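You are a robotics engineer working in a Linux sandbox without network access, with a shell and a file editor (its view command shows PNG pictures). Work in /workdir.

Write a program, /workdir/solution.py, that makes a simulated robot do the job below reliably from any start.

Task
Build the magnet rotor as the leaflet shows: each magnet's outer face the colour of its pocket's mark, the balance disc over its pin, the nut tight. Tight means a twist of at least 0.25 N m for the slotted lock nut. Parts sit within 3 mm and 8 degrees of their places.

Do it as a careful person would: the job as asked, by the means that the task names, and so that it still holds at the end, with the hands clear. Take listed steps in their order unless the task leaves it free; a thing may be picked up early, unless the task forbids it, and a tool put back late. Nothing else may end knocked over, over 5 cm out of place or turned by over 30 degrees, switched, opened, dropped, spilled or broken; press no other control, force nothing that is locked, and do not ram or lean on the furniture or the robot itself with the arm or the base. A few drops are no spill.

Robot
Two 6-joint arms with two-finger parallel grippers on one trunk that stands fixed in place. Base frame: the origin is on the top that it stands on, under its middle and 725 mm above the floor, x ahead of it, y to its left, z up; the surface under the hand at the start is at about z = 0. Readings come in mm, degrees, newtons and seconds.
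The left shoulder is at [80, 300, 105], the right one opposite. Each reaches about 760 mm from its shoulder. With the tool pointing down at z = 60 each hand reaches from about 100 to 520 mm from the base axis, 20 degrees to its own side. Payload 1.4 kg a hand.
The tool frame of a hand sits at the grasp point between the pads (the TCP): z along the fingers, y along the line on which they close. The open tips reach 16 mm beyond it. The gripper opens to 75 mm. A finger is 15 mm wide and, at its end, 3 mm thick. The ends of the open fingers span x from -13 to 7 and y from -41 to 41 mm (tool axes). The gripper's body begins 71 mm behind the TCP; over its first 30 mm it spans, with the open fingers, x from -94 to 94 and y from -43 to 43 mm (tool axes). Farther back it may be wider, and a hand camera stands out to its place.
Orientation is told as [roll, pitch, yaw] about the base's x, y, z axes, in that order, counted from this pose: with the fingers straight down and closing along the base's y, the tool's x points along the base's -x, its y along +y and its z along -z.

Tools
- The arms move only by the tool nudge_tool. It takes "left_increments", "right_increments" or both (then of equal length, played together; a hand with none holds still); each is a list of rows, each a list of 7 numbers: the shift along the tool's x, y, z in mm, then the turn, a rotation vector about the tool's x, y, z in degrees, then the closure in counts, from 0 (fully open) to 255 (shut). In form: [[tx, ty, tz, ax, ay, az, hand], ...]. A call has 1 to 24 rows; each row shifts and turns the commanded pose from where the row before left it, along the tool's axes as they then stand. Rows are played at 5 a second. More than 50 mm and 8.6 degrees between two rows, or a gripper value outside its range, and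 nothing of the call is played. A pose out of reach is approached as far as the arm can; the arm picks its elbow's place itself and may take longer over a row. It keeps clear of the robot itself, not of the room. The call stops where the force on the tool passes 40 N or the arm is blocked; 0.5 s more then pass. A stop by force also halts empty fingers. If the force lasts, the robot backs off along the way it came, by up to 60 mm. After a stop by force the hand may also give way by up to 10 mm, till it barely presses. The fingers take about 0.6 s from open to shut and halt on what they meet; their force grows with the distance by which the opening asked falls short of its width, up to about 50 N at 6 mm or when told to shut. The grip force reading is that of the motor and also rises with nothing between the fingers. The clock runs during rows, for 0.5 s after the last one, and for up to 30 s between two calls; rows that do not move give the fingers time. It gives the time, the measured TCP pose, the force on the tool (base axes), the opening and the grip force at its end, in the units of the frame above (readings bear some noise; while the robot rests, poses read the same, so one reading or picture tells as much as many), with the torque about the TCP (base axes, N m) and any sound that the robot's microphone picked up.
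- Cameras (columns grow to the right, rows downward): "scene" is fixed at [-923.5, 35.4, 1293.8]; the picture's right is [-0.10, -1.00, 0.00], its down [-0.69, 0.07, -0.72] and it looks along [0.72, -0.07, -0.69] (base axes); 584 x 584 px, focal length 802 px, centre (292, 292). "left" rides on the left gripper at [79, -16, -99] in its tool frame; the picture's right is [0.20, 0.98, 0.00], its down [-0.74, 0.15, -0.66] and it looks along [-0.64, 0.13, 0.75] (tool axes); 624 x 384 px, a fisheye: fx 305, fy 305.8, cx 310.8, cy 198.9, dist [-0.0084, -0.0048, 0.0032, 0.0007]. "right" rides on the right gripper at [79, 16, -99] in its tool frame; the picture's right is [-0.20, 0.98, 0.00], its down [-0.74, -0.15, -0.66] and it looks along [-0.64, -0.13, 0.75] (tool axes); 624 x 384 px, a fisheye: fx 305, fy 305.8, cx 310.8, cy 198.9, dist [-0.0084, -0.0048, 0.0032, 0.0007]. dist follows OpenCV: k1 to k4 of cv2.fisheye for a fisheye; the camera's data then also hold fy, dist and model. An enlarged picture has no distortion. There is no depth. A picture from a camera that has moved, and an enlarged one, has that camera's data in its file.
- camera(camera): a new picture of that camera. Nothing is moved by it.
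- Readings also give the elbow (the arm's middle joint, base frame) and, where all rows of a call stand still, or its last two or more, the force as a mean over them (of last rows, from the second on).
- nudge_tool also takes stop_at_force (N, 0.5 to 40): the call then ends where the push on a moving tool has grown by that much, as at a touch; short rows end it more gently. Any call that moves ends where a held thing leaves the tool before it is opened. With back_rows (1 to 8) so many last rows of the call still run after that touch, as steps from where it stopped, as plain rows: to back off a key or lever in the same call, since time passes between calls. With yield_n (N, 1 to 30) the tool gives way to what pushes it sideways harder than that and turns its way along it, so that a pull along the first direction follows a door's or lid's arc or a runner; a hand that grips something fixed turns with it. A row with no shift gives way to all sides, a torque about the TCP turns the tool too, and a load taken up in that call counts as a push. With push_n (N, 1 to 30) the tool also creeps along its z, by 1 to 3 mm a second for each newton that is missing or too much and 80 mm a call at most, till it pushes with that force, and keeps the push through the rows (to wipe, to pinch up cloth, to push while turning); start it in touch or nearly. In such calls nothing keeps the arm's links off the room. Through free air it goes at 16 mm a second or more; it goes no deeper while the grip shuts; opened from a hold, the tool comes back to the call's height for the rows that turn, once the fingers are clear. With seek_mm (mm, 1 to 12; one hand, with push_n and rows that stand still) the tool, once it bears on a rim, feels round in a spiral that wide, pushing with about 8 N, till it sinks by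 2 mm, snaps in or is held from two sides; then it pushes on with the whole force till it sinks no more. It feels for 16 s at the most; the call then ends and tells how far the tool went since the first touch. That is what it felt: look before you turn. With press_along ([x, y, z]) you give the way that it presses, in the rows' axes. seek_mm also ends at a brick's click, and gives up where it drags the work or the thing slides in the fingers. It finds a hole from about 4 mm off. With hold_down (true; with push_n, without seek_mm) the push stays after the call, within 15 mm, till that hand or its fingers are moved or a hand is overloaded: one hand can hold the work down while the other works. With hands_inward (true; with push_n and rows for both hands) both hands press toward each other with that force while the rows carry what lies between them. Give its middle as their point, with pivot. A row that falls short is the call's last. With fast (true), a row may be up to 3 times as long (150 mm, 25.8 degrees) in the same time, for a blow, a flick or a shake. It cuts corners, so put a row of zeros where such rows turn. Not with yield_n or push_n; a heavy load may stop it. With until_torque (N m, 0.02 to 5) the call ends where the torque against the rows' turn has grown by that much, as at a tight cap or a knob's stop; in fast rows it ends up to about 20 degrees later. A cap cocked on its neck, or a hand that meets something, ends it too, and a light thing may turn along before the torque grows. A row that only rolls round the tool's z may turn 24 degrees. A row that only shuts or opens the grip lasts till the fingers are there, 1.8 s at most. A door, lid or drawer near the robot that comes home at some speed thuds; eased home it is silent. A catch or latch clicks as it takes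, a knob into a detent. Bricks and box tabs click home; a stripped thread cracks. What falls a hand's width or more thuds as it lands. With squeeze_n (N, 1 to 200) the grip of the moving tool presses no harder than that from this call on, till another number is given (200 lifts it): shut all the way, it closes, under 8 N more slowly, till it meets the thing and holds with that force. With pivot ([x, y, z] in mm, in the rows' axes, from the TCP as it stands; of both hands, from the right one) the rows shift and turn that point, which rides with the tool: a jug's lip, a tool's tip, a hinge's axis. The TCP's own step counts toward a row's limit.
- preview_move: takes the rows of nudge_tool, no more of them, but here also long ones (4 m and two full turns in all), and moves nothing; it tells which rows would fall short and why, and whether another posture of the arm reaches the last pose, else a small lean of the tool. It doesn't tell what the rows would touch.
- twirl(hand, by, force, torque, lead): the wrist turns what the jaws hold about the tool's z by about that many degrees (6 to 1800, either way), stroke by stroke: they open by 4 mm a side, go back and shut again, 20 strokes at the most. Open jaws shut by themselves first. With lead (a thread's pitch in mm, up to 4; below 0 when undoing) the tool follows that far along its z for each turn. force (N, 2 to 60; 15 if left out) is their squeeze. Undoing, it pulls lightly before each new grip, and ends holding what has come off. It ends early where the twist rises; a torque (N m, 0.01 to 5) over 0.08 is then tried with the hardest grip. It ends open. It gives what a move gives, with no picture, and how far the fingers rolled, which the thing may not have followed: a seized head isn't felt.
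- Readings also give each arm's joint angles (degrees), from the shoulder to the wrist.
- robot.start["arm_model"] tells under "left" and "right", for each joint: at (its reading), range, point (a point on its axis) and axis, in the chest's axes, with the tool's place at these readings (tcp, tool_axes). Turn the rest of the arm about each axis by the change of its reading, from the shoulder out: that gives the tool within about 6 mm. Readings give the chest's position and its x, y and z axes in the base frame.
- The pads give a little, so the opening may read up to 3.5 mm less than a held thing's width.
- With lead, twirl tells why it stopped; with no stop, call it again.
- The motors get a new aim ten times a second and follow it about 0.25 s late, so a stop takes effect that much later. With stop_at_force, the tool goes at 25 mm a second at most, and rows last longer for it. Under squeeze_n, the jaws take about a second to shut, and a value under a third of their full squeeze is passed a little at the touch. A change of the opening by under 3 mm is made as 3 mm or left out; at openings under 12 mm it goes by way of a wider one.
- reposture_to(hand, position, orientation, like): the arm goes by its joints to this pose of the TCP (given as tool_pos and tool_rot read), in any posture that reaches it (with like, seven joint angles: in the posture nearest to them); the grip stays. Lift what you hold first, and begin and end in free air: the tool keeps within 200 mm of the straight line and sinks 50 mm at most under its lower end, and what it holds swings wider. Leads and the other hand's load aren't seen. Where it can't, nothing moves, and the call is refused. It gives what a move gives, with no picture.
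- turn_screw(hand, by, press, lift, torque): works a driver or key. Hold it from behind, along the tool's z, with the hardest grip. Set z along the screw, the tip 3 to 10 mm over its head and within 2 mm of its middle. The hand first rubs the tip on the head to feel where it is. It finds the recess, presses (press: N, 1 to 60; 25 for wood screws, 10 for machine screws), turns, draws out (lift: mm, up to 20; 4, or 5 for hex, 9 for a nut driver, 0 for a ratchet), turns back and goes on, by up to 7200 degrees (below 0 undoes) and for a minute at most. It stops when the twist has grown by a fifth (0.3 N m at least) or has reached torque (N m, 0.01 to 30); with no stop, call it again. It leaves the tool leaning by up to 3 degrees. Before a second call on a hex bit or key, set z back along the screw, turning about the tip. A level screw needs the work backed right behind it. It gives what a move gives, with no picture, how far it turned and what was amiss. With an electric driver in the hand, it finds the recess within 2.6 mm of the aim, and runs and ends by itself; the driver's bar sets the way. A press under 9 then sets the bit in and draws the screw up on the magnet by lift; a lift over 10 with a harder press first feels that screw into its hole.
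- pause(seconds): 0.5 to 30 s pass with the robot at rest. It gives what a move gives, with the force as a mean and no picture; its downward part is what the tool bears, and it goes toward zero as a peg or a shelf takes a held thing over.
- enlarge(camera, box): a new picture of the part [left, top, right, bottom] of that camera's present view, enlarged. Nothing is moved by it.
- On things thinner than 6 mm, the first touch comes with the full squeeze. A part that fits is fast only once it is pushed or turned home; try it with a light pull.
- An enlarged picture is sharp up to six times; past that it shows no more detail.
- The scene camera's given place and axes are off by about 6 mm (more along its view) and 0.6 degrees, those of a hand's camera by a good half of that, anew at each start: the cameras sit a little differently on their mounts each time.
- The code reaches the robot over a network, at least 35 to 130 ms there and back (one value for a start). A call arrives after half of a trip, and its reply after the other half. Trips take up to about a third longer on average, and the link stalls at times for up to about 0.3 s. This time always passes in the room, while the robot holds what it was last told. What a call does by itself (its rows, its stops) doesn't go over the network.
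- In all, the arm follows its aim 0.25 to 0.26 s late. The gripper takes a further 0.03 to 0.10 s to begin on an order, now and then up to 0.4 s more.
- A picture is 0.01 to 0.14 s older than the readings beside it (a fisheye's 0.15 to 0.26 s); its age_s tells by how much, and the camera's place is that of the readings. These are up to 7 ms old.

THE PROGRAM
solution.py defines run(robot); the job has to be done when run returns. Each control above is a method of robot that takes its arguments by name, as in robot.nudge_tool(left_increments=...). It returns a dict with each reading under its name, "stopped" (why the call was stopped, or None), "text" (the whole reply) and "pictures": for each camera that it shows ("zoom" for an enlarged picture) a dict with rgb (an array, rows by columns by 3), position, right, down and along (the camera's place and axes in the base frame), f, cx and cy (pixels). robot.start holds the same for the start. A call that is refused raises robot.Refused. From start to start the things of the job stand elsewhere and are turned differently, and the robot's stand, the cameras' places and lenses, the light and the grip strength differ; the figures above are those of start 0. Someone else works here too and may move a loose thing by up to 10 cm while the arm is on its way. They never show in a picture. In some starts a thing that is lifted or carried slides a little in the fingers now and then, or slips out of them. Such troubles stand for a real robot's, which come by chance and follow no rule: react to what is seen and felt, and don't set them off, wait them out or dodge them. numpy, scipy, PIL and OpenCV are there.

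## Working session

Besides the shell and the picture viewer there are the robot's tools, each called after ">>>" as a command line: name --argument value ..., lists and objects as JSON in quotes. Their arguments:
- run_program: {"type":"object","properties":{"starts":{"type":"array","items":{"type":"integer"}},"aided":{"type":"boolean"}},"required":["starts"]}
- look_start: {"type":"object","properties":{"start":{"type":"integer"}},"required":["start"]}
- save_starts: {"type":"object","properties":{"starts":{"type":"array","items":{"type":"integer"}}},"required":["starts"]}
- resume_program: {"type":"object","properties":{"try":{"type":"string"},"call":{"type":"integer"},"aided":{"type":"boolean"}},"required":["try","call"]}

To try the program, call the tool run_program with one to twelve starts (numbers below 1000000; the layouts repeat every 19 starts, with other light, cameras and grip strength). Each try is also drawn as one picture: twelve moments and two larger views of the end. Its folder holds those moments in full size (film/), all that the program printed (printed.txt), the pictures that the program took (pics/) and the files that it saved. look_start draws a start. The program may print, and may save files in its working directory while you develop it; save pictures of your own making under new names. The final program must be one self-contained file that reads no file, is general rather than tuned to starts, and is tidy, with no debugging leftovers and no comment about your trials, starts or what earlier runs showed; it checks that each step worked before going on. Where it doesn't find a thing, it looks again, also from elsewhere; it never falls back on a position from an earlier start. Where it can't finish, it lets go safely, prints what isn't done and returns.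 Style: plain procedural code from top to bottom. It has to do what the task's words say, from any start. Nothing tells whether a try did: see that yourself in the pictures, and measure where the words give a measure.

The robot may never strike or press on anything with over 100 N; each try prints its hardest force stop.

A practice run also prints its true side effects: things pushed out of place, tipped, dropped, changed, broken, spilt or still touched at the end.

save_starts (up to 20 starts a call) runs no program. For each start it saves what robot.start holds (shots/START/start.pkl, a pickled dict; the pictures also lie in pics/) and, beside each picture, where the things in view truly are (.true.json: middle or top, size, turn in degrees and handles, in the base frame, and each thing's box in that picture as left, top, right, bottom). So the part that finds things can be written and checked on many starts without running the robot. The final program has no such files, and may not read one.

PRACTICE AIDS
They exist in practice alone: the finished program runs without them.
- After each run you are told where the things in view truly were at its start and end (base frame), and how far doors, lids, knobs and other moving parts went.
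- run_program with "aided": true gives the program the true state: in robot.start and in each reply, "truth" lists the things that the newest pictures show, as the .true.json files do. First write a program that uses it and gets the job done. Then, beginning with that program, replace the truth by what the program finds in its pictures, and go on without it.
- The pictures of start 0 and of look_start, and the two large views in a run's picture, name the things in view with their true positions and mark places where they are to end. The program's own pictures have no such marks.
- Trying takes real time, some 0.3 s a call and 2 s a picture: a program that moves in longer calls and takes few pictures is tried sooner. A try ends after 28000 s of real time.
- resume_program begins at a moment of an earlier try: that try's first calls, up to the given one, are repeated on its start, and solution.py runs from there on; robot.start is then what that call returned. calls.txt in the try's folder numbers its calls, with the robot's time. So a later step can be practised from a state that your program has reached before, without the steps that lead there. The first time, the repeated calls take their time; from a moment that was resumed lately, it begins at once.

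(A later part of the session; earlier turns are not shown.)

View /workdir/tmp/a.png

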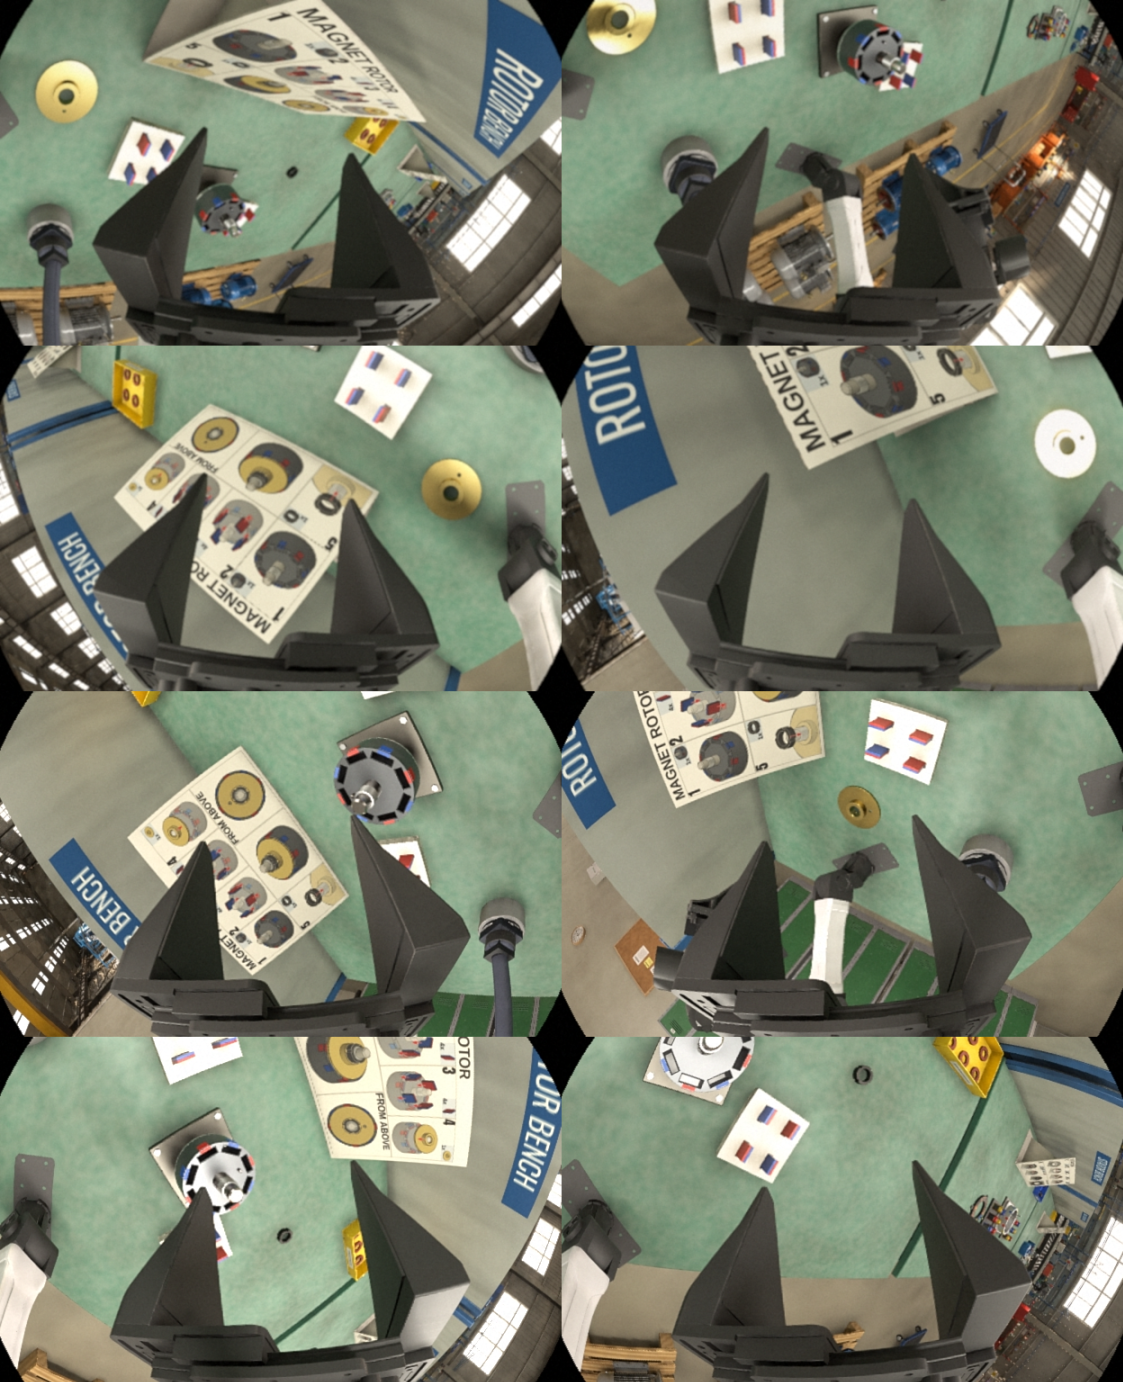

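```bash
cd /workdir && ls -la && cat parts/p1_geom.py
```

```text
total 112
drwxr-xr-x  8 agent agent 4096 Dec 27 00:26 .
drwxr-xr-x 22 root  root  4096 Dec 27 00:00 ..
-rw-r--r--  1 agent agent 1118 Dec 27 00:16 bundle.py
-rw-r--r--  1 agent agent  642 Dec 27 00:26 exp.py
-rw-r--r--  1 agent agent 3842 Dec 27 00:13 explib.py
-rw-r--r--  1 agent agent  977 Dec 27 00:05 kin0.py
-rw-r--r--  1 agent agent  645 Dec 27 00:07 lst.py
-rw-r--r--  1 agent agent 1198 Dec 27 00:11 meas.py
-rw-r--r--  1 agent agent  592 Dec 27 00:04 mont.py
drwxr-xr-x  2 agent agent 4096 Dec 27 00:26 parts
drwxr-xr-x  2 agent agent 4096 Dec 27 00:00 pics
-rw-r--r--  1 agent agent  795 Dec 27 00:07 reach.py
drwxr-xr-x 11 agent agent 4096 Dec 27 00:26 runs
drwxr-xr-x 31 agent agent 4096 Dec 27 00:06 shots
-rw-r--r--  1 agent agent 4484 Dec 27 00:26 solution.py
drwxr-xr-x  3 agent agent 4096 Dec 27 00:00 start0
-rw-r--r--  1 agent agent  845 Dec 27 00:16 t1.py
-rw-r--r--  1 agent agent 1894 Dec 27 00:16 t2.py
-rw-r--r--  1 agent agent 2094 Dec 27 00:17 t3.py
-rw-r--r--  1 agent agent 2534 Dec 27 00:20 t4.py
-rw-r--r--  1 agent agent  425 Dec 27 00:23 t5.py
-rw-r--r--  1 agent agent 1022 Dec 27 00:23 t6.py
-rw-r--r--  1 agent agent  324 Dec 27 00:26 t7.py
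drwxr-xr-x  2 agent agent 4096 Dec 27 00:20 tmp
-rw-r--r--  1 agent agent 6377 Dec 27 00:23 vis0.py
"""Builds the magnet rotor: red-marked pockets, blue-marked pockets, balance disc, lock nut.

Lengths are in mm and angles in degrees. A pose is a 4 x 4 matrix in the base frame.
The arms' readings are only roughly true, so every part is measured with the hand's own
camera, by fitting its edges, right before it is gripped or set down.
"""
import itertools
from types import SimpleNamespace

import cv2
import numpy as np
from numpy.linalg import inv, norm
from scipy.optimize import least_squares
from scipy.spatial.transform import Rotation

# The robot.
DOWN = np.diag([-1.0, 1.0, -1.0])            # tool axes with the fingers straight down
SHOULDER = np.array([20.0, 0.0, 105.0])      # from the foot of an arm
UPPER_ARM = np.array([0.0, 0.0, 264.0])
FOREARM = np.array([245.0, 0.0, 60.0])
WRIST_DROP = np.array([0.0, 0.0, -74.0])
WRIST = np.array([-44.0, 0.0, -166.3])       # where the last two axes meet, in the tool frame
LOW = np.array([-140.0, -86.0, 16.0, -87.0, -85.0, -116.0])
HIGH = np.array([140.0, 116.0, 172.0, 87.0, 85.0, 116.0])
TIP_CORNERS = np.array([[7.0, 0.0, 16.0], [-9.0, 0.0, 16.0]])
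OPEN = 75.0

# The parts.
CORE_TOP = 99.0
SHAFT_TOP = 52.0                             # above the core's top, as are the next three
THREAD_TOP = 35.0
PIN_TOP = 10.0
HUB_TOP = 18.0
POCKET_RADIUS = 44.0
PIN_RADIUS = 29.0
MAGNET = np.array([4.0, 13.0, 22.5])         # half sizes; the red face looks along +x
HOLDER_TOP = 19.0
SLOT_HEIGHT = 27.0                           # of the middle of a magnet in its holder
PLATE_TOP = 5.0
NUT_HEIGHT = 13.0


class Trouble(Exception):
    """A step that cannot be finished."""


# ---------------------------------------------------------------- geometry

def turn(axis, degrees):
    """Rotation matrices about x, y or z (axis 0, 1 or 2)."""
    angle = np.radians(degrees)
    i, j = (axis + 1) % 3, (axis + 2) % 3
    R = np.zeros(np.shape(angle) + (3, 3))
    R[..., axis, axis] = 1
    R[..., i, i] = R[..., j, j] = np.cos(angle)
    R[..., j, i] = np.sin(angle)
    R[..., i, j] = -np.sin(angle)
    return R


def frame(position=(0, 0, 0), R=np.eye(3)):
    T = np.zeros(np.shape(R)[:-2] + (4, 4))
    T[..., :3, :3], T[..., :3, 3], T[..., 3, 3] = R, position, 1
    return T


def flat(position, yaw=0.0):
    return frame(position, turn(2, yaw))


def carry(T, points):
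    return np.asarray(points) @ T[:3, :3].T + T[:3, 3]


def shifted(T, by):
    return frame(T[:3, 3] + by, T[:3, :3])


def raised(T, height):
    return shifted(T, [0, 0, height])


def step_pose(step):
    """The pose for a shift and a rotation vector, six numbers in all."""
    return frame(step[:3], Rotation.from_rotvec(step[3:], degrees=True).as_matrix())


def step_between(A, B):
    """The shift and the rotation vector that lead from A to B, in A's axes."""
    D = inv(A) @ B
    return np.r_[D[:3, 3], Rotation.from_matrix(D[:3, :3]).as_rotvec(degrees=True)]


def blend(A, B, share):
    return A @ step_pose(share * step_between(A, B))


def heading(vector):
    return np.degrees(np.arctan2(vector[1], vector[0]))


def wrap(degrees):
    return (degrees + 180) % 360 - 180


def angle_between(a, b):
    return np.degrees(np.arccos(np.clip(a @ b / norm(a) / norm(b), -1, 1)))


def apart(a, b):
    """Distance on the bench between two points or poses."""
    a, b = (p[:2, 3] if np.ndim(p) == 2 else np.asarray(p)[:2] for p in (a, b))
    return norm(a - b)


def ring(radius, z, count, start=0.0):
    angle = np.radians(start + np.arange(count) * 360 / count)
    return np.column_stack([radius * np.cos(angle), radius * np.sin(angle), np.full(count, float(z))])


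def leaning(yaw, lean):
    """Tool axes with the fingers pointing down and, by the lean, towards the yaw."""
    return turn(2, yaw) @ turn(1, -lean) @ DOWN


# ---------------------------------------------------------------- kinematics

def links(arm, q):
    """Elbow, end of the forearm and tool pose for one set of joint angles or for many."""
    q = np.moveaxis(np.asarray(q, float), -1, 0)
    swing = turn(2, q[0])
    pitch = swing @ turn(1, q[1] + q[2] + q[3] - 180)
    elbow = arm.foot + swing @ SHOULDER + swing @ turn(1, q[1]) @ UPPER_ARM
    forearm_end = elbow + swing @ turn(1, q[1] + q[2] - 90) @ FOREARM
    R = pitch @ turn(0, q[4]) @ turn(2, q[5]) @ DOWN
    return elbow, forearm_end, frame(forearm_end + pitch @ WRIST_DROP - R @ WRIST, R)


def joints(arm, T):
    """Joint angles for one tool pose or for many; out of reach the elbow comes out straight."""
    wrist = T[..., :3, 3] + T[..., :3, :3] @ WRIST - arm.foot
    swing = np.arctan2(wrist[..., 1], wrist[..., 0])
    M = turn(2, -np.degrees(swing)) @ T[..., :3, :3] @ DOWN
    pitch = np.arctan2(M[..., 0, 2], M[..., 2, 2])
    out = np.hypot(wrist[..., 0], wrist[..., 1]) - SHOULDER[0] - WRIST_DROP[2] * np.sin(pitch)
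    up = wrist[..., 2] - SHOULDER[2] - WRIST_DROP[2] * np.cos(pitch)
    a, b, span = norm(UPPER_ARM), norm(FOREARM), np.hypot(out, up)
    shoulder = np.arctan2(out, up) - np.arccos(np.clip((span**2 + a**2 - b**2) / (2 * span * a), -1, 1))
    elbow = np.arccos(np.clip((span**2 - a**2 - b**2) / (2 * a * b), -1, 1)) + np.arctan2(FOREARM[2], FOREARM[0])
    return np.degrees(np.stack([swing, shoulder, elbow, pitch + np.pi - shoulder - elbow,
                                -np.arcsin(np.clip(M[..., 1, 2], -1, 1)),
                                np.arctan2(M[..., 1, 0], M[..., 1, 1])], -1))


def true_pose(arm, q, errors=None):
    """Where the tool truly is at these readings of the joints."""
    errors = arm.errors if errors is None else errors
    return links(arm, q + errors[:6])[2] @ frame(errors[6:])


def joints_for(arm, T):
    """The readings of the joints at which the tool truly is at T."""
    return joints(arm, T @ frame(-arm.errors[6:])) - arm.errors[:6]


def tool(arm):
    return true_pose(arm, joints(arm, arm.reading))


def slack(arm, poses):
    """Degrees left to the nearest joint limit; below zero where a pose is out of reach."""
    T = np.asarray(poses) @ frame(-arm.errors[6:])
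    q = joints(arm, T)
    read = q - arm.errors[:6]
    bend = (np.minimum(q, read)[..., 2] - 24) / 3
    return np.minimum(np.minimum(read - LOW, HIGH - read).min(-1), bend)
```

```bash
cd /workdir && cat explib.py exp.py && cat vis0.py && cat lst.py
```

```text
import cv2, numpy as np, pickle, time
from scipy.spatial.transform import Rotation as Rot
np.set_printoptions(precision=2,suppress=True,linewidth=170)
R0=np.diag([-1.,1,-1])
def rot(r,p,y): return Rot.from_euler('xyz',[r,p,y],degrees=True).as_matrix()@R0
def pose(p,R):
    T=np.eye(4);T[:3,:3]=R;T[:3,3]=p;return T
def read(r,h): return pose(r[h+'_tool_pos'],rot(*r[h+'_tool_rot']))
def rows(A,B,g,mm=40,deg=8,n=None):
    d=B[:3,3]-A[:3,3];w=Rot.from_matrix(A[:3,:3].T@B[:3,:3]).as_rotvec()
    n=n or max(1,int(np.ceil(max(np.linalg.norm(d)/mm,np.degrees(np.linalg.norm(w))/deg))))
    out=[]
    for i in range(n):
        R=A[:3,:3]@Rot.from_rotvec(w*i/n).as_matrix()
        out.append([*(R.T@d/n),*np.degrees(w/n),g])
    return [[float(v) for v in r] for r in out]
S={}
LOG=[]
def init(robot):
    S['robot']=robot;S['r']=robot.start
    for h in('left','right'):
        S[h]=read(robot.start,h);S[h+'g']=0
def show(tag,h):
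    r=S['r'];T=read(r,h);C=S[h]
    print(tag,'t',r['time'],'err',T[:3,3]-C[:3,3],np.degrees(Rot.from_matrix(T[:3,:3]@C[:3,:3].T).as_rotvec()),'pos',T[:3,3],'F',r[h+'_force'],'M',r[h+'_moment'],'w',r[h+'_width'],r[h+'_gripper_force'],'q',r[h+'_joint angles'],r['stopped'])
def go(h,T,g=None,mm=40,deg=8,tag='',hold=0,**kw):
    if g is not None: S[h+'g']=g
    rs=rows(S[h],T,S[h+'g'],mm,deg)+[[0,0,0,0,0,0,S[h+'g']]]*hold
    for i in range(0,len(rs),24):
        S['r']=S['robot'].nudge_tool(**{h+'_increments':rs[i:i+24]},**kw)
    S[h]=T.copy();show(tag,h)
    return S['r']
def keep(tag,r):
    LOG.append((tag,{k:v for k,v in r.items()},{k:v for k,v in S['r'].items() if k!='pictures'}))
def dump(): pickle.dump(LOG,open('log.pkl','wb'))
def Rx(a): return Rot.from_euler('x',a,degrees=True).as_matrix()
def Ry(a): return Rot.from_euler('y',a,degrees=True).as_matrix()
def Rz(a): return Rot.from_euler('z',a,degrees=True).as_matrix()
BASE={'left':np.array([60.,300,0]),'right':np.array([60.,-300,0])}
def ik(h,T):
    R=T[:3,:3];W=T[:3,3]+R@[-44,0,-166.3]-BASE[h]
    a1=np.degrees(np.arctan2(W[1],W[0]))
    p,a6,a7=Rot.from_matrix(Rz(-a1)@R@R0).as_euler('YXZ',degrees=True)
    w=np.array([np.hypot(W[0],W[1])-20+74*np.sin(np.radians(p)),W[2]-105+74*np.cos(np.radians(p))])
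    d=np.hypot(*w);L1,L2=264,np.hypot(245,60)
    if d>L1+L2-1: return None
    a2=np.degrees(np.arctan2(w[0],w[1])-np.arccos((d*d+L1*L1-L2*L2)/(2*d*L1)))
    a4=np.degrees(np.arccos((d*d-L1*L1-L2*L2)/(2*L1*L2))+np.arctan2(60,245))
    q=np.array([a1,a2,a4,p+180-a2-a4,a6,a7])
    if abs(q[3])>87 or abs(a7)>116 or a2<-85 or a4>173: return None
    return q
def fk(h,q):
    a1,a2,a4,a5,a6,a7=q
    R=Rz(a1)@Ry(a2+a4+a5-180)@Rx(a6)@Rz(a7)@R0
    W=BASE[h]+Rz(a1)@(np.array([20,0,105.])+Ry(a2)@[0,0,264]+Ry(a2+a4-90)@[245,0,60]+Ry(a2+a4+a5-180)@[0,0,-74])
    return pose(W-R@[-44,0,-166.3],R)
def goj(h,T,tag='',g=None):
    if g is not None: S[h+'g']=g
    qa,qb=ik(h,S[h]),ik(h,T)
    n=max(2,int(np.abs(qb-qa).max()/4)+1);rs=[];A=S[h]
    for i in range(1,n+1):
        B=fk(h,qa+(qb-qa)*i/n) if i<n else T
        rs+=rows(A,B,S[h+'g']);A=B
    for i in range(0,len(rs),24):
        S['r']=S['robot'].nudge_tool(**{h+'_increments':rs[i:i+24]})
    S[h]=T.copy()
    if S['r']['stopped']: show(tag,h)
def campose(h):
    p=S['robot'].start['pictures'][h];T=pose(p['position'],np.array([p['right'],p['down'],p['along']]).T)
    return read(S['r'],h)@np.linalg.inv(read(S['robot'].start,h))@T
def zoomat(h,X,rad,tag):
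    T=np.linalg.inv(campose(h));x=T[:3,:3]@X+T[:3,3]
    r=np.hypot(x[0],x[1]);th=np.arctan2(r,x[2]);u,v=310.8+305*th*x[0]/r,198.9+305*th*x[1]/r
    k=305*rad/np.linalg.norm(x)
    box=[int(max(0,u-k)),int(max(0,v-k)),int(min(624,u+k)),int(min(384,max(v+k,30)))]
    r=S['robot'].enlarge(camera=h,box=box);keep(tag,r);return r
def thing(name): return [t for t in S['robot'].start['truth'] if t['name']==name]
def run(robot):
    init(robot)
    keep('scene0',{'pictures':{'scene':robot.start['pictures']['scene']}})
    for h in ('left','right'):
        q=ik(h,S[h]);q[1]-=8;goj(h,fk(h,q))
        goj(h,fk(h,[0,-35,100,82,0,0]));go(h,S[h],hold=1)
        keep('fing'+h,robot.enlarge(camera=h,box=[205,120,420,230]))
    keep('scene',robot.camera(camera='scene'))
    for h,s in (('left',-1),('right',1)):
        for a1,a7 in ((20,90),(60,90),(40,-90),(0,-90)):
            goj(h,fk(h,[s*a1,-15,75,85,0,s*a7]));go(h,S[h],hold=1)
            keep('surv'+h,robot.camera(camera=h))
        goj(h,fk(h,[0,-35,100,82,0,0]))
    dump()
def show(*a): pass
import cv2, numpy as np
from scipy.spatial.transform import Rotation as Rot
from explib import Rx,Ry,Rz,pose,R0,read
inv=np.linalg.inv
def ap(T,P): return np.asarray(P)@T[:3,:3].T+T[:3,3]
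def view(p):
    v=dict(p);v['T']=pose(p['position'],np.array([p['right'],p['down'],p['along']]).T)
    u,_,w=np.linalg.svd(v['T'][:3,:3]);v['T'][:3,:3]=u@w
    im=cv2.GaussianBlur(p['rgb'].astype(np.float32),(0,0),1.0)
    s=im.sum(2)+30;r,g,b=im[...,0],im[...,1],im[...,2]
    v['F']=np.dstack([np.log(s)*.25,(r-g)/s,(b-r)/s,(2*g-r-b)/s])
    return v
def proj(v,P):
    c=(np.asarray(P)-v['T'][:3,3])@v['T'][:3,:3]
    return np.stack([v['cx']-.5+v['f']*c[...,0]/c[...,2],v['cy']-.5+v['f']*c[...,1]/c[...,2]],-1)
def samp(img,uv):
    uv=uv.astype(np.float32)
    return cv2.remap(img,uv[...,0],uv[...,1],cv2.INTER_LINEAR,borderMode=cv2.BORDER_REPLICATE)
RED,BLUE,DARK,ANY=[0,1,0,0],[0,0,1,0],[-1,0,0,0],[0,0,0,0]
def poly(C,w,step=2.5,tag=0,sides=None):
    C=np.asarray(C,float);m=C.mean(0);n=np.cross(C[1]-C[0],C[2]-C[1]);n/=np.linalg.norm(n);out=[]
    for i in range(len(C)) if sides is None else sides:
        a,b=C[i],C[(i+1)%len(C)];L=np.linalg.norm(b-a);k=max(2,int(L/step));t=(b-a)/L
        for s in (np.arange(k)+1)/(k+1): out.append([*(a+(b-a)*s),*t,*np.cross(n,t),*n,*w,tag+i])
    return np.array(out)
def circ(r,z,w,n,tag=0):
    a=np.arange(n)*2*np.pi/n;c,s,o=np.cos(a),np.sin(a),np.zeros(n)
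    return np.column_stack([r*c,r*s,o+z,-s,c,o,-c,-s,o,o,o,o+1,np.tile(w,(n,1)),o+tag])
def moved(E,T):
    E=E.copy();E[:,:3]=ap(T,E[:,:3])
    for k in(3,6,9):E[:,k:k+3]=E[:,k:k+3]@T[:3,:3].T
    return E
def delta(x): return pose(x[:3],Rot.from_rotvec(x[3:]).as_matrix())
def measure(v,T,E,rad):
    W=moved(E,T);P=W[:,:3];eye=v['T'][:3,3]-P;dist=np.linalg.norm(eye,axis=1)
    uv=proj(v,P);t=proj(v,P+W[:,3:6]*.1)-uv;n=np.column_stack([-t[:,1],t[:,0]])/(np.linalg.norm(t,axis=1)[:,None]+1e-9)
    n*=np.sign(((proj(v,P+W[:,6:9]*.1)-uv)*n).sum(1))[:,None]
    H,Wd=v['F'].shape[:2]
    ok=((eye*W[:,9:12]).sum(1)>.2*dist)&(uv[:,0]>3)&(uv[:,1]>3)&(uv[:,0]<Wd-4)&(uv[:,1]<H-4)
    px=v['f']/np.median((P-v['T'][:3,3])@v['T'][:3,2]);R=max(3,int(rad*px))
    s=np.arange(-R-1,R+2)
    prof=samp(v['F'],uv[:,None]+n[:,None]*s[None,:,None]);g=prof[:,2:]-prof[:,:-2]
    w=E[:,12:16];sc=np.where(w.any(1)[:,None],(g*w[:,None]).sum(2),np.linalg.norm(g,axis=2))
    k=np.argmax(np.minimum(sc,.08+.2*(sc-.08))*(1-.5*(s[1:-1]/R)**2),1);i=np.arange(len(k))
    for _ in range(2):
        k=np.clip(k,1,2*R-1);k=k+(sc[i,k+1]>sc[i,k])*1-(sc[i,k-1]>sc[i,k])*1
    edge=(k>0)&(k<2*R);k=np.clip(k,1,2*R-1)
    a,b,c=sc[i,k-1],sc[i,k],sc[i,k+1]
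    off=k-R+np.clip(.5*(a-c)/np.minimum(a-2*b+c,-1e-9),-1,1)
    return uv,n,off,ok,edge&(b>.025),px
def fit(v,T,E,radii=(5,3,2,1.2,.8,.8),sig=(30,30,30,.15,.15,.3),dbg=None):
    T0=T.copy();sig=np.array(sig)
    for rad in radii:
        uv,n,off,ok,good,px=measure(v,T,E,rad);m=ok&good
        tgt=(uv+n*off[:,None])[m];P=E[m,:3];nn=n[m]
        for it in range(4):
            u0=proj(v,ap(T,P));r=((tgt-u0)*nn).sum(1)/px
            J=np.column_stack([((proj(v,ap(T@delta(d),P))-u0)*nn).sum(1)/px/1e-4 for d in np.eye(6)*1e-4])
            c=rad*(.5 if it<2 else .3);w=1/(1+(r/c)**2)**2/(c*2)**2
            D=inv(T0)@T;x=np.r_[D[:3,3],Rot.from_matrix(D[:3,:3]).as_rotvec()]
            T=T@delta(np.linalg.solve(J.T@(J*w[:,None])+np.diag(sig**-2.),J.T@(w*r)-x/sig**2))
    uv,n,off,ok,good,px=measure(v,T,E,1.0)
    if dbg is not None: dbg.update(uv=uv,n=n,off=off/px,ok=ok,good=good,px=px)
    return T,(ok&good&(np.abs(off)<.5*px)).sum()/max(1,ok.sum())
def core_model(r0=50.3,r1=54.3,hw=8,sr=55.4,s0=-2,s1=-14,pr=44.8,pa=5.5,pb=14.3,top=52.5,tr=8.5,mz=0.2):
    E=[circ(55,0,ANY,60,20),circ(tr,top,ANY,20,21)]
    for k in range(8):
        w=BLUE if k%2 else RED
        e=np.vstack([poly([[r0,-hw,mz],[r1,-hw,mz],[r1,hw,mz],[r0,hw,mz]],w,tag=0),
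          poly([[sr,-hw,s1],[sr,hw,s1],[sr,hw,s0],[sr,-hw,s0]],w,tag=4),
          poly([[pr-pa,-pb,0],[pr+pa,-pb,0],[pr+pa,pb,0],[pr-pa,pb,0]],DARK,4,tag=8)])
        E.append(moved(e,pose([0,0,0],Rz(45*k))))
    return np.vstack(E)
def coarse_core(v,c,span=30):
    a=np.radians(np.arange(8)*45);g=np.arange(-span,span+1,2.5)
    px=v['f']/np.linalg.norm(c-v['T'][:3,3])
    F=cv2.GaussianBlur(np.clip(v['F'][...,:3],[-9,0,0],[9,.2,.2]).astype(np.float32),(0,0),2*px)
    X,Y=np.meshgrid(g,g);C=np.stack([X.ravel(),Y.ravel(),0*X.ravel()],1)+c;best=(-9,)
    for yaw in range(0,90,5):
        b=a+np.radians(yaw);d=np.column_stack([np.cos(b),np.sin(b),0*b])
        f=samp(F,proj(v,C[:,None]+52.5*d));f2=samp(F,proj(v,C[:,None]+45*d));f3=samp(F,proj(v,C[:,None]+33*d))
        s=np.sqrt(f[:,0::2,1]).sum(1)+np.sqrt(f[:,1::2,2]).sum(1)+(f3[...,0]-f2[...,0]).sum(1)
        if s.max()>best[0]:best=(s.max(),pose(C[s.argmax()],Rz(yaw)))
    return best[1]
def draw(v,T,E,dbg=None,s=1):
    im=cv2.resize(v['rgb'][:,:,::-1],None,fx=s,fy=s,interpolation=cv2.INTER_CUBIC)
    uv,n,off,ok,good,px=measure(v,T,E,1.)
    for p,o,g,f in zip(uv,ok,good,off):
        if o: cv2.circle(im,tuple(int(x) for x in np.round((p+.5)*s-.5)),1,(0,255,0) if g and abs(f)<.5*px else (255,0,255),-1)
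    return im
def outline(v,T,V,w,step=2.5,tag=30):
    uv=proj(v,ap(T,V));idx=cv2.convexHull(uv.astype(np.float32),returnPoints=False)[:,0]
    eye=ap(inv(T),v['T'][:3,3]);out=[];m=V.mean(0)
    for a,b in zip(V[idx],V[np.roll(idx,-1)]):
        L=np.linalg.norm(b-a);k=int(L/step+.5)
        if k==0: continue
        t=(b-a)/L;e=eye-a;e/=np.linalg.norm(e);n=np.cross(e,t);n*=np.sign(n@(m-a))/np.linalg.norm(n)
        for s in (np.arange(k)+.5)/k: out.append([*(a+(b-a)*s),*t,*n,*e,*w,tag])
    return np.array(out)
def bevbox(h,b):
    h=np.array(h,float);return np.array([np.array([sx,sy,sz])*(h-b*(1-np.eye(3)[k])) for sx in(-1,1) for sy in(-1,1) for sz in(-1,1) for k in range(3)])
def loadpic(f):
    import json
    p=json.load(open(f[:-4]+'.json'));p['rgb']=cv2.imread(f)[:,:,::-1].copy();return view(p)
def core2():
    E=[circ(55,-.6,ANY,60,20),circ(8.1,52.05,ANY,20,21)]
    for k in range(8):
        w=BLUE if k%2 else RED
        e=np.vstack([poly([[49.56,-8.18,0],[54.11,-8.18,0],[54.11,8.18,0],[49.56,8.18,0]],w,tag=0),
          poly([[55.3,-7.35,-17.1],[55.3,7.35,-17.1],[55.3,7.35,-1.3],[55.3,-7.35,-1.3]],w,tag=4)])
        E.append(moved(e,pose([0,0,0],Rz(45*k))))
    return np.vstack(E)
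import json,pickle,sys
for i in map(int,sys.argv[1:]):
    T={}
    for c in ['scene','left','right']:
        for t in json.load(open(f'shots/{i}/pics/000_{c}.true.json'))['things']:
            T[(t['name'],tuple(t['centre']))]=t
    s=pickle.load(open(f'shots/{i}/start.pkl','rb'))
    print(i,i%19,'nmag',sum(k[0]=='rotor magnet' for k in T),' | '.join(f"{k[0].split()[-1]} {int(k[1][0])},{int(k[1][1])} y{int(t['yaw'])}" for k,t in sorted(T.items()) if k[0] not in('rotor magnet',) and 'seal' not in k[0]),s['pictures']['scene']['position'],s['pictures']['scene']['f'], [int(t['yaw']) for k,t in sorted(T.items()) if k[0]=='rotor magnet'])
```

```bash
cd /workdir && python3 lst.py $(seq 0 18) && cat shots/0/pics/000_scene.true.json | head -c 3000
```

```text
0 0 nmag 7 disc 108,112 y-24 | leaflet 507,100 y-37 | holder 260,22 y-63 | holder 495,-234 y-52 | core 332,-163 y-45 | nut 534,-491 y102 [-923.5   35.4 1293.8] 802.3 [-63, 117, -63, 128, -52, -52, 128]
1 1 nmag 7 disc 171,77 y135 | leaflet 517,0 y-51 | holder 196,-84 y-56 | holder 495,-276 y-40 | core 332,-163 y-45 [-923.4  125.  1300.6] 802.3 [-56, -56, -56, 140, -40, -40, 140]
2 2 nmag 8 disc 106,86 y-40 | leaflet 540,114 y-51 | holder 256,7 y-36 | holder 453,-256 y-58 | core 332,-163 y-45 | nut 648,-248 y61 [-1351.2   324.6  1489.4] 802.3 [-36, 144, -36, -36, 122, -58, -58, 122]
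3 3 nmag 8 disc 694,-142 y165 | leaflet 436,-365 y-174 | holder 148,-1 y176 | holder 513,108 y-158 | core 350,-20 y180 | nut 155,-166 y-18 [1242.6  609.4 1536.3] 802.3 [-4, 176, 176, -4, -158, -158, -158, 22]
4 4 nmag 8 disc 131,135 y-23 | leaflet 531,83 y-56 | holder 256,-30 y-49 | holder 541,-255 y-9 | core 368,-198 y-45 | nut 471,-457 y-1 [-272.6  223.   802.3] 588.8 [-49, -49, 131, -49, 171, -9, -9, 171]
5 5 nmag 8 disc 148,63 y82 | leaflet 539,49 y-44 | holder 233,-123 y-12 | core 403,-233 y-45 | nut 504,-403 y71 [ 449.7 -744.5  946.7] 802.3 [-12, 168, -12, -12, 115, -65, -65, 115]
6 6 nmag 8 disc 150,173 y43 | leaflet 444,-16 y-36 | holder 156,-43 y-74 | holder 431,-313 y-64 | core 297,-198 y-45 | nut 490,-414 y98 [ 522.3 -956.7  457.6] 621.4 [-74, -74, 106, -74, 116, -64, -64, 116]
7 7 nmag 8 disc 258,204 y-57 | leaflet 547,-126 y-97 | holder 233,-358 y-104 | holder 268,-39 y-107 | core 270,-200 y-90 | nut 137,-252 y103 [-165.   705.2 1087.2] 802.3 [-104, 76, -107, -107, 76, -104, -107, 73]
8 8 nmag 8 disc 185,200 y144 | leaflet 531,121 y-41 | holder 250,21 y-49 | holder 374,-330 y-55 | core 332,-163 y-45 | nut 588,-296 y-164 [-758.2  117.4  875.5] 795.4 [-49, -49, 131, -49, 125, -55, -55, 125]
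9 9 nmag 8 disc 153,69 y61 | leaflet 607,70 y-46 | holder 234,-60 y-39 | holder 537,-178 y-68 | core 332,-163 y-45 | nut 519,-348 y119 [-556.8  294.9  982.8] 802.3 [-39, -39, 141, -39, 112, -68, -68, 112]
10 10 nmag 8 disc 44,138 y-29 | leaflet 519,61 y-49 | holder 294,1 y-41 | holder 520,-231 y-71 | core 332,-163 y-45 | nut 250,-291 y-13 [-1075.5   109.5  1113.1] 802.3 [-41, -41, 139, -41, 109, -71, -71, 109]
11 11 nmag 8 disc 155,195 y161 | leaflet 496,94 y-33 | holder 234,25 y-20 | holder 419,-350 y-78 | core 332,-163 y-45 | nut 442,-123 y-108 [ 1061.3 -1830.9  1280.4] 802.3 [-20, 160, -20, -20, 102, -78, -78, 102]
12 12 nmag 8 disc 189,-7 y-151 | leaflet 513,54 y-54 | holder 324,-112 y-41 | holder 483,-399 y-50 | core 403,-233 y-45 | nut 662,-212 y-69 [  360.2 -1046.   1130.1] 802.3 [-41, -41, 139, -41, 130, -50, -50, 130]
13 13 nmag 8 disc 538,450 y-35 | holder 376,343 y-103 | tray 198,-453 y-135 | core 332,163 y-135 | nut 379,16 y-58 [ 901.7 2021.7 1371.5] 802.3 [-114, 66, 66, -114, -103, -103, -103, 77]
14 14 nmag 8 disc 543,480 y62 | leaflet 586,12 y-116 | holder 229,-2 y-141 | holder 358,369 y-133 | core 332,163 y-135 | nut 79,-121 y120 [-454.1 -468.   991.3] 802.3 [-141, 39, 39, -141, -133, -133, -133, 47]
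15 15 nmag 8 disc 194,165 y-107 | leaflet 539,87 y-43 | holder 133,-71 y-31 | holder 378,-305 y-17 | core 297,-127 y-45 | nut 523,-240 y-39 [-318.9  151.   825.3] 513.0 [-31, 149, -31, -31, 163, -17, -17, 163]
16 16 nmag 8 disc 191,121 y-142 | leaflet 597,-7 y-62 | holder 300,-97 y-19 | holder 532,-346 y-21 | core 403,-233 y-45 | nut 266,-394 y150 [-128.1  210.8  843.3] 580.4 [-19, 161, -19, -19, 159, -21, -21, 159]
17 17 nmag 8 disc 578,456 y79 | holder 495,271 y-108 | tray 198,-453 y-135 | core 332,163 y-135 | nut 103,-1 y-164 [-313.6 -119.6 1265.9] 802.3 [-144, 36, 36, -144, -108, -108, -108, 72]
18 18 nmag 8 disc 677,10 y92 | leaflet 470,-320 y-161 | holder 184,45 y-171 | holder 504,84 y-156 | core 350,-20 y180 | nut 84,-81 y-85 [-196.5  117.   857.2] 627.5 [-171, 9, 9, -171, -156, -156, -156, 24]
{"time_s": 0.0, "things": [{"name": "rotor magnet", "centre": [220.0, 29.0, 27.0], "size": [8.0, 26.0, 45.0], "yaw": -63.0, "tilt": 0, "foot_top_z": [5.0, 50.0], "box": [246, 342, 256, 361]}, {"name": "rotor magnet", "centre": [278.0, 57.0, 27.0], "size": [8.0, 26.0, 45.0], "yaw": 117.0, "tilt": 0, "foot_top_z": [5.0, 50.0], "box": [232, 323, 241, 342]}, {"name": "rotor magnet", "centre": [299.0, 14.0, 27.0], "size": [8.0, 26.0, 45.0], "yaw": -63.0, "tilt": 0, "foot_top_z": [5.0, 50.0], "box": [251, 315, 260, 334]}, {"name": "rotor magnet", "centre": [455.0, -235.0, 27.0], "size": [8.0, 26.0, 45.0], "yaw": 128.0, "tilt": 0, "foot_top_z": [5.0, 50.0], "box": [353, 261, 364, 278]}, {"name": "rotor magnet", "centre": [506.0, -196.0, 27.0], "size": [8.0, 26.0, 45.0], "yaw": -52.0, "tilt": 0, "foot_top_z": [5.0, 50.0], "box": [334, 248, 344, 264]}, {"name": "rotor magnet", "centre": [485.0, -273.0, 27.0], "size": [8.0, 26.0, 45.0], "yaw": -52.0, "tilt": 0, "foot_top_z": [5.0, 50.0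], "box": [367, 251, 378, 268]}, {"name": "rotor magnet", "centre": [535.0, -234.0, 27.0], "size": [8.0, 26.0, 45.0], "yaw": 128.0, "tilt": 0, "foot_top_z": [5.0, 50.0], "box": [347, 239, 358, 255]}, {"name": "balance disc", "centre": [108.0, 112.0, 9.0], "size": [100.0, 100.0, 18.0], "yaw": -24.0, "tilt": 0, "foot_top_z": [0.0, 18.0], "box": [189, 386, 238, 426]}, {"name": "slotted lock nut", "centre": [534.0, -491.0, 7.0], "size": [38.0, 38.0, 13.0], "yaw": 102.0, "tilt": 0, "foot_top_z": [0.0, 13.0], "box": [448, 242, 464, 256]}, {"name": "rotor core", "centre": [332.0, -163.0, 84.0], "size": [110.0, 110.0, 135.0], "yaw": -45.0, "tilt": 0, "foot_top_z": [16.0, 151.0], "box": [309, 266, 361, 320]}, {"name": "magnet holder", "centre": [495.0, -234.0, 10.0], "size": [110.0, 120.0, 19.0], "yaw": -52.0, "tilt": 0, "foot_top_z": [0.0, 19.0], "box": [321, 244, 389, 288]}, {"name": "leaflet", "centre": [507.0, 100.0, 133.0], "size": [420.0, 193.0, 265.0], "yaw": -37.0, "tilt": 0, "foot_top_z": [0.0, 265.0], "box": [125, 131, 293, 344]}, {"name": "magnet holder", "centre": [260.0, 22.0, 10.0], "size": [110.0, 120.0, 19.0], "yaw": -63.0, "tilt": 0, "foot_top_z": [0.0, 19.0], "box": [218, 317, 290, 376]}]}
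```

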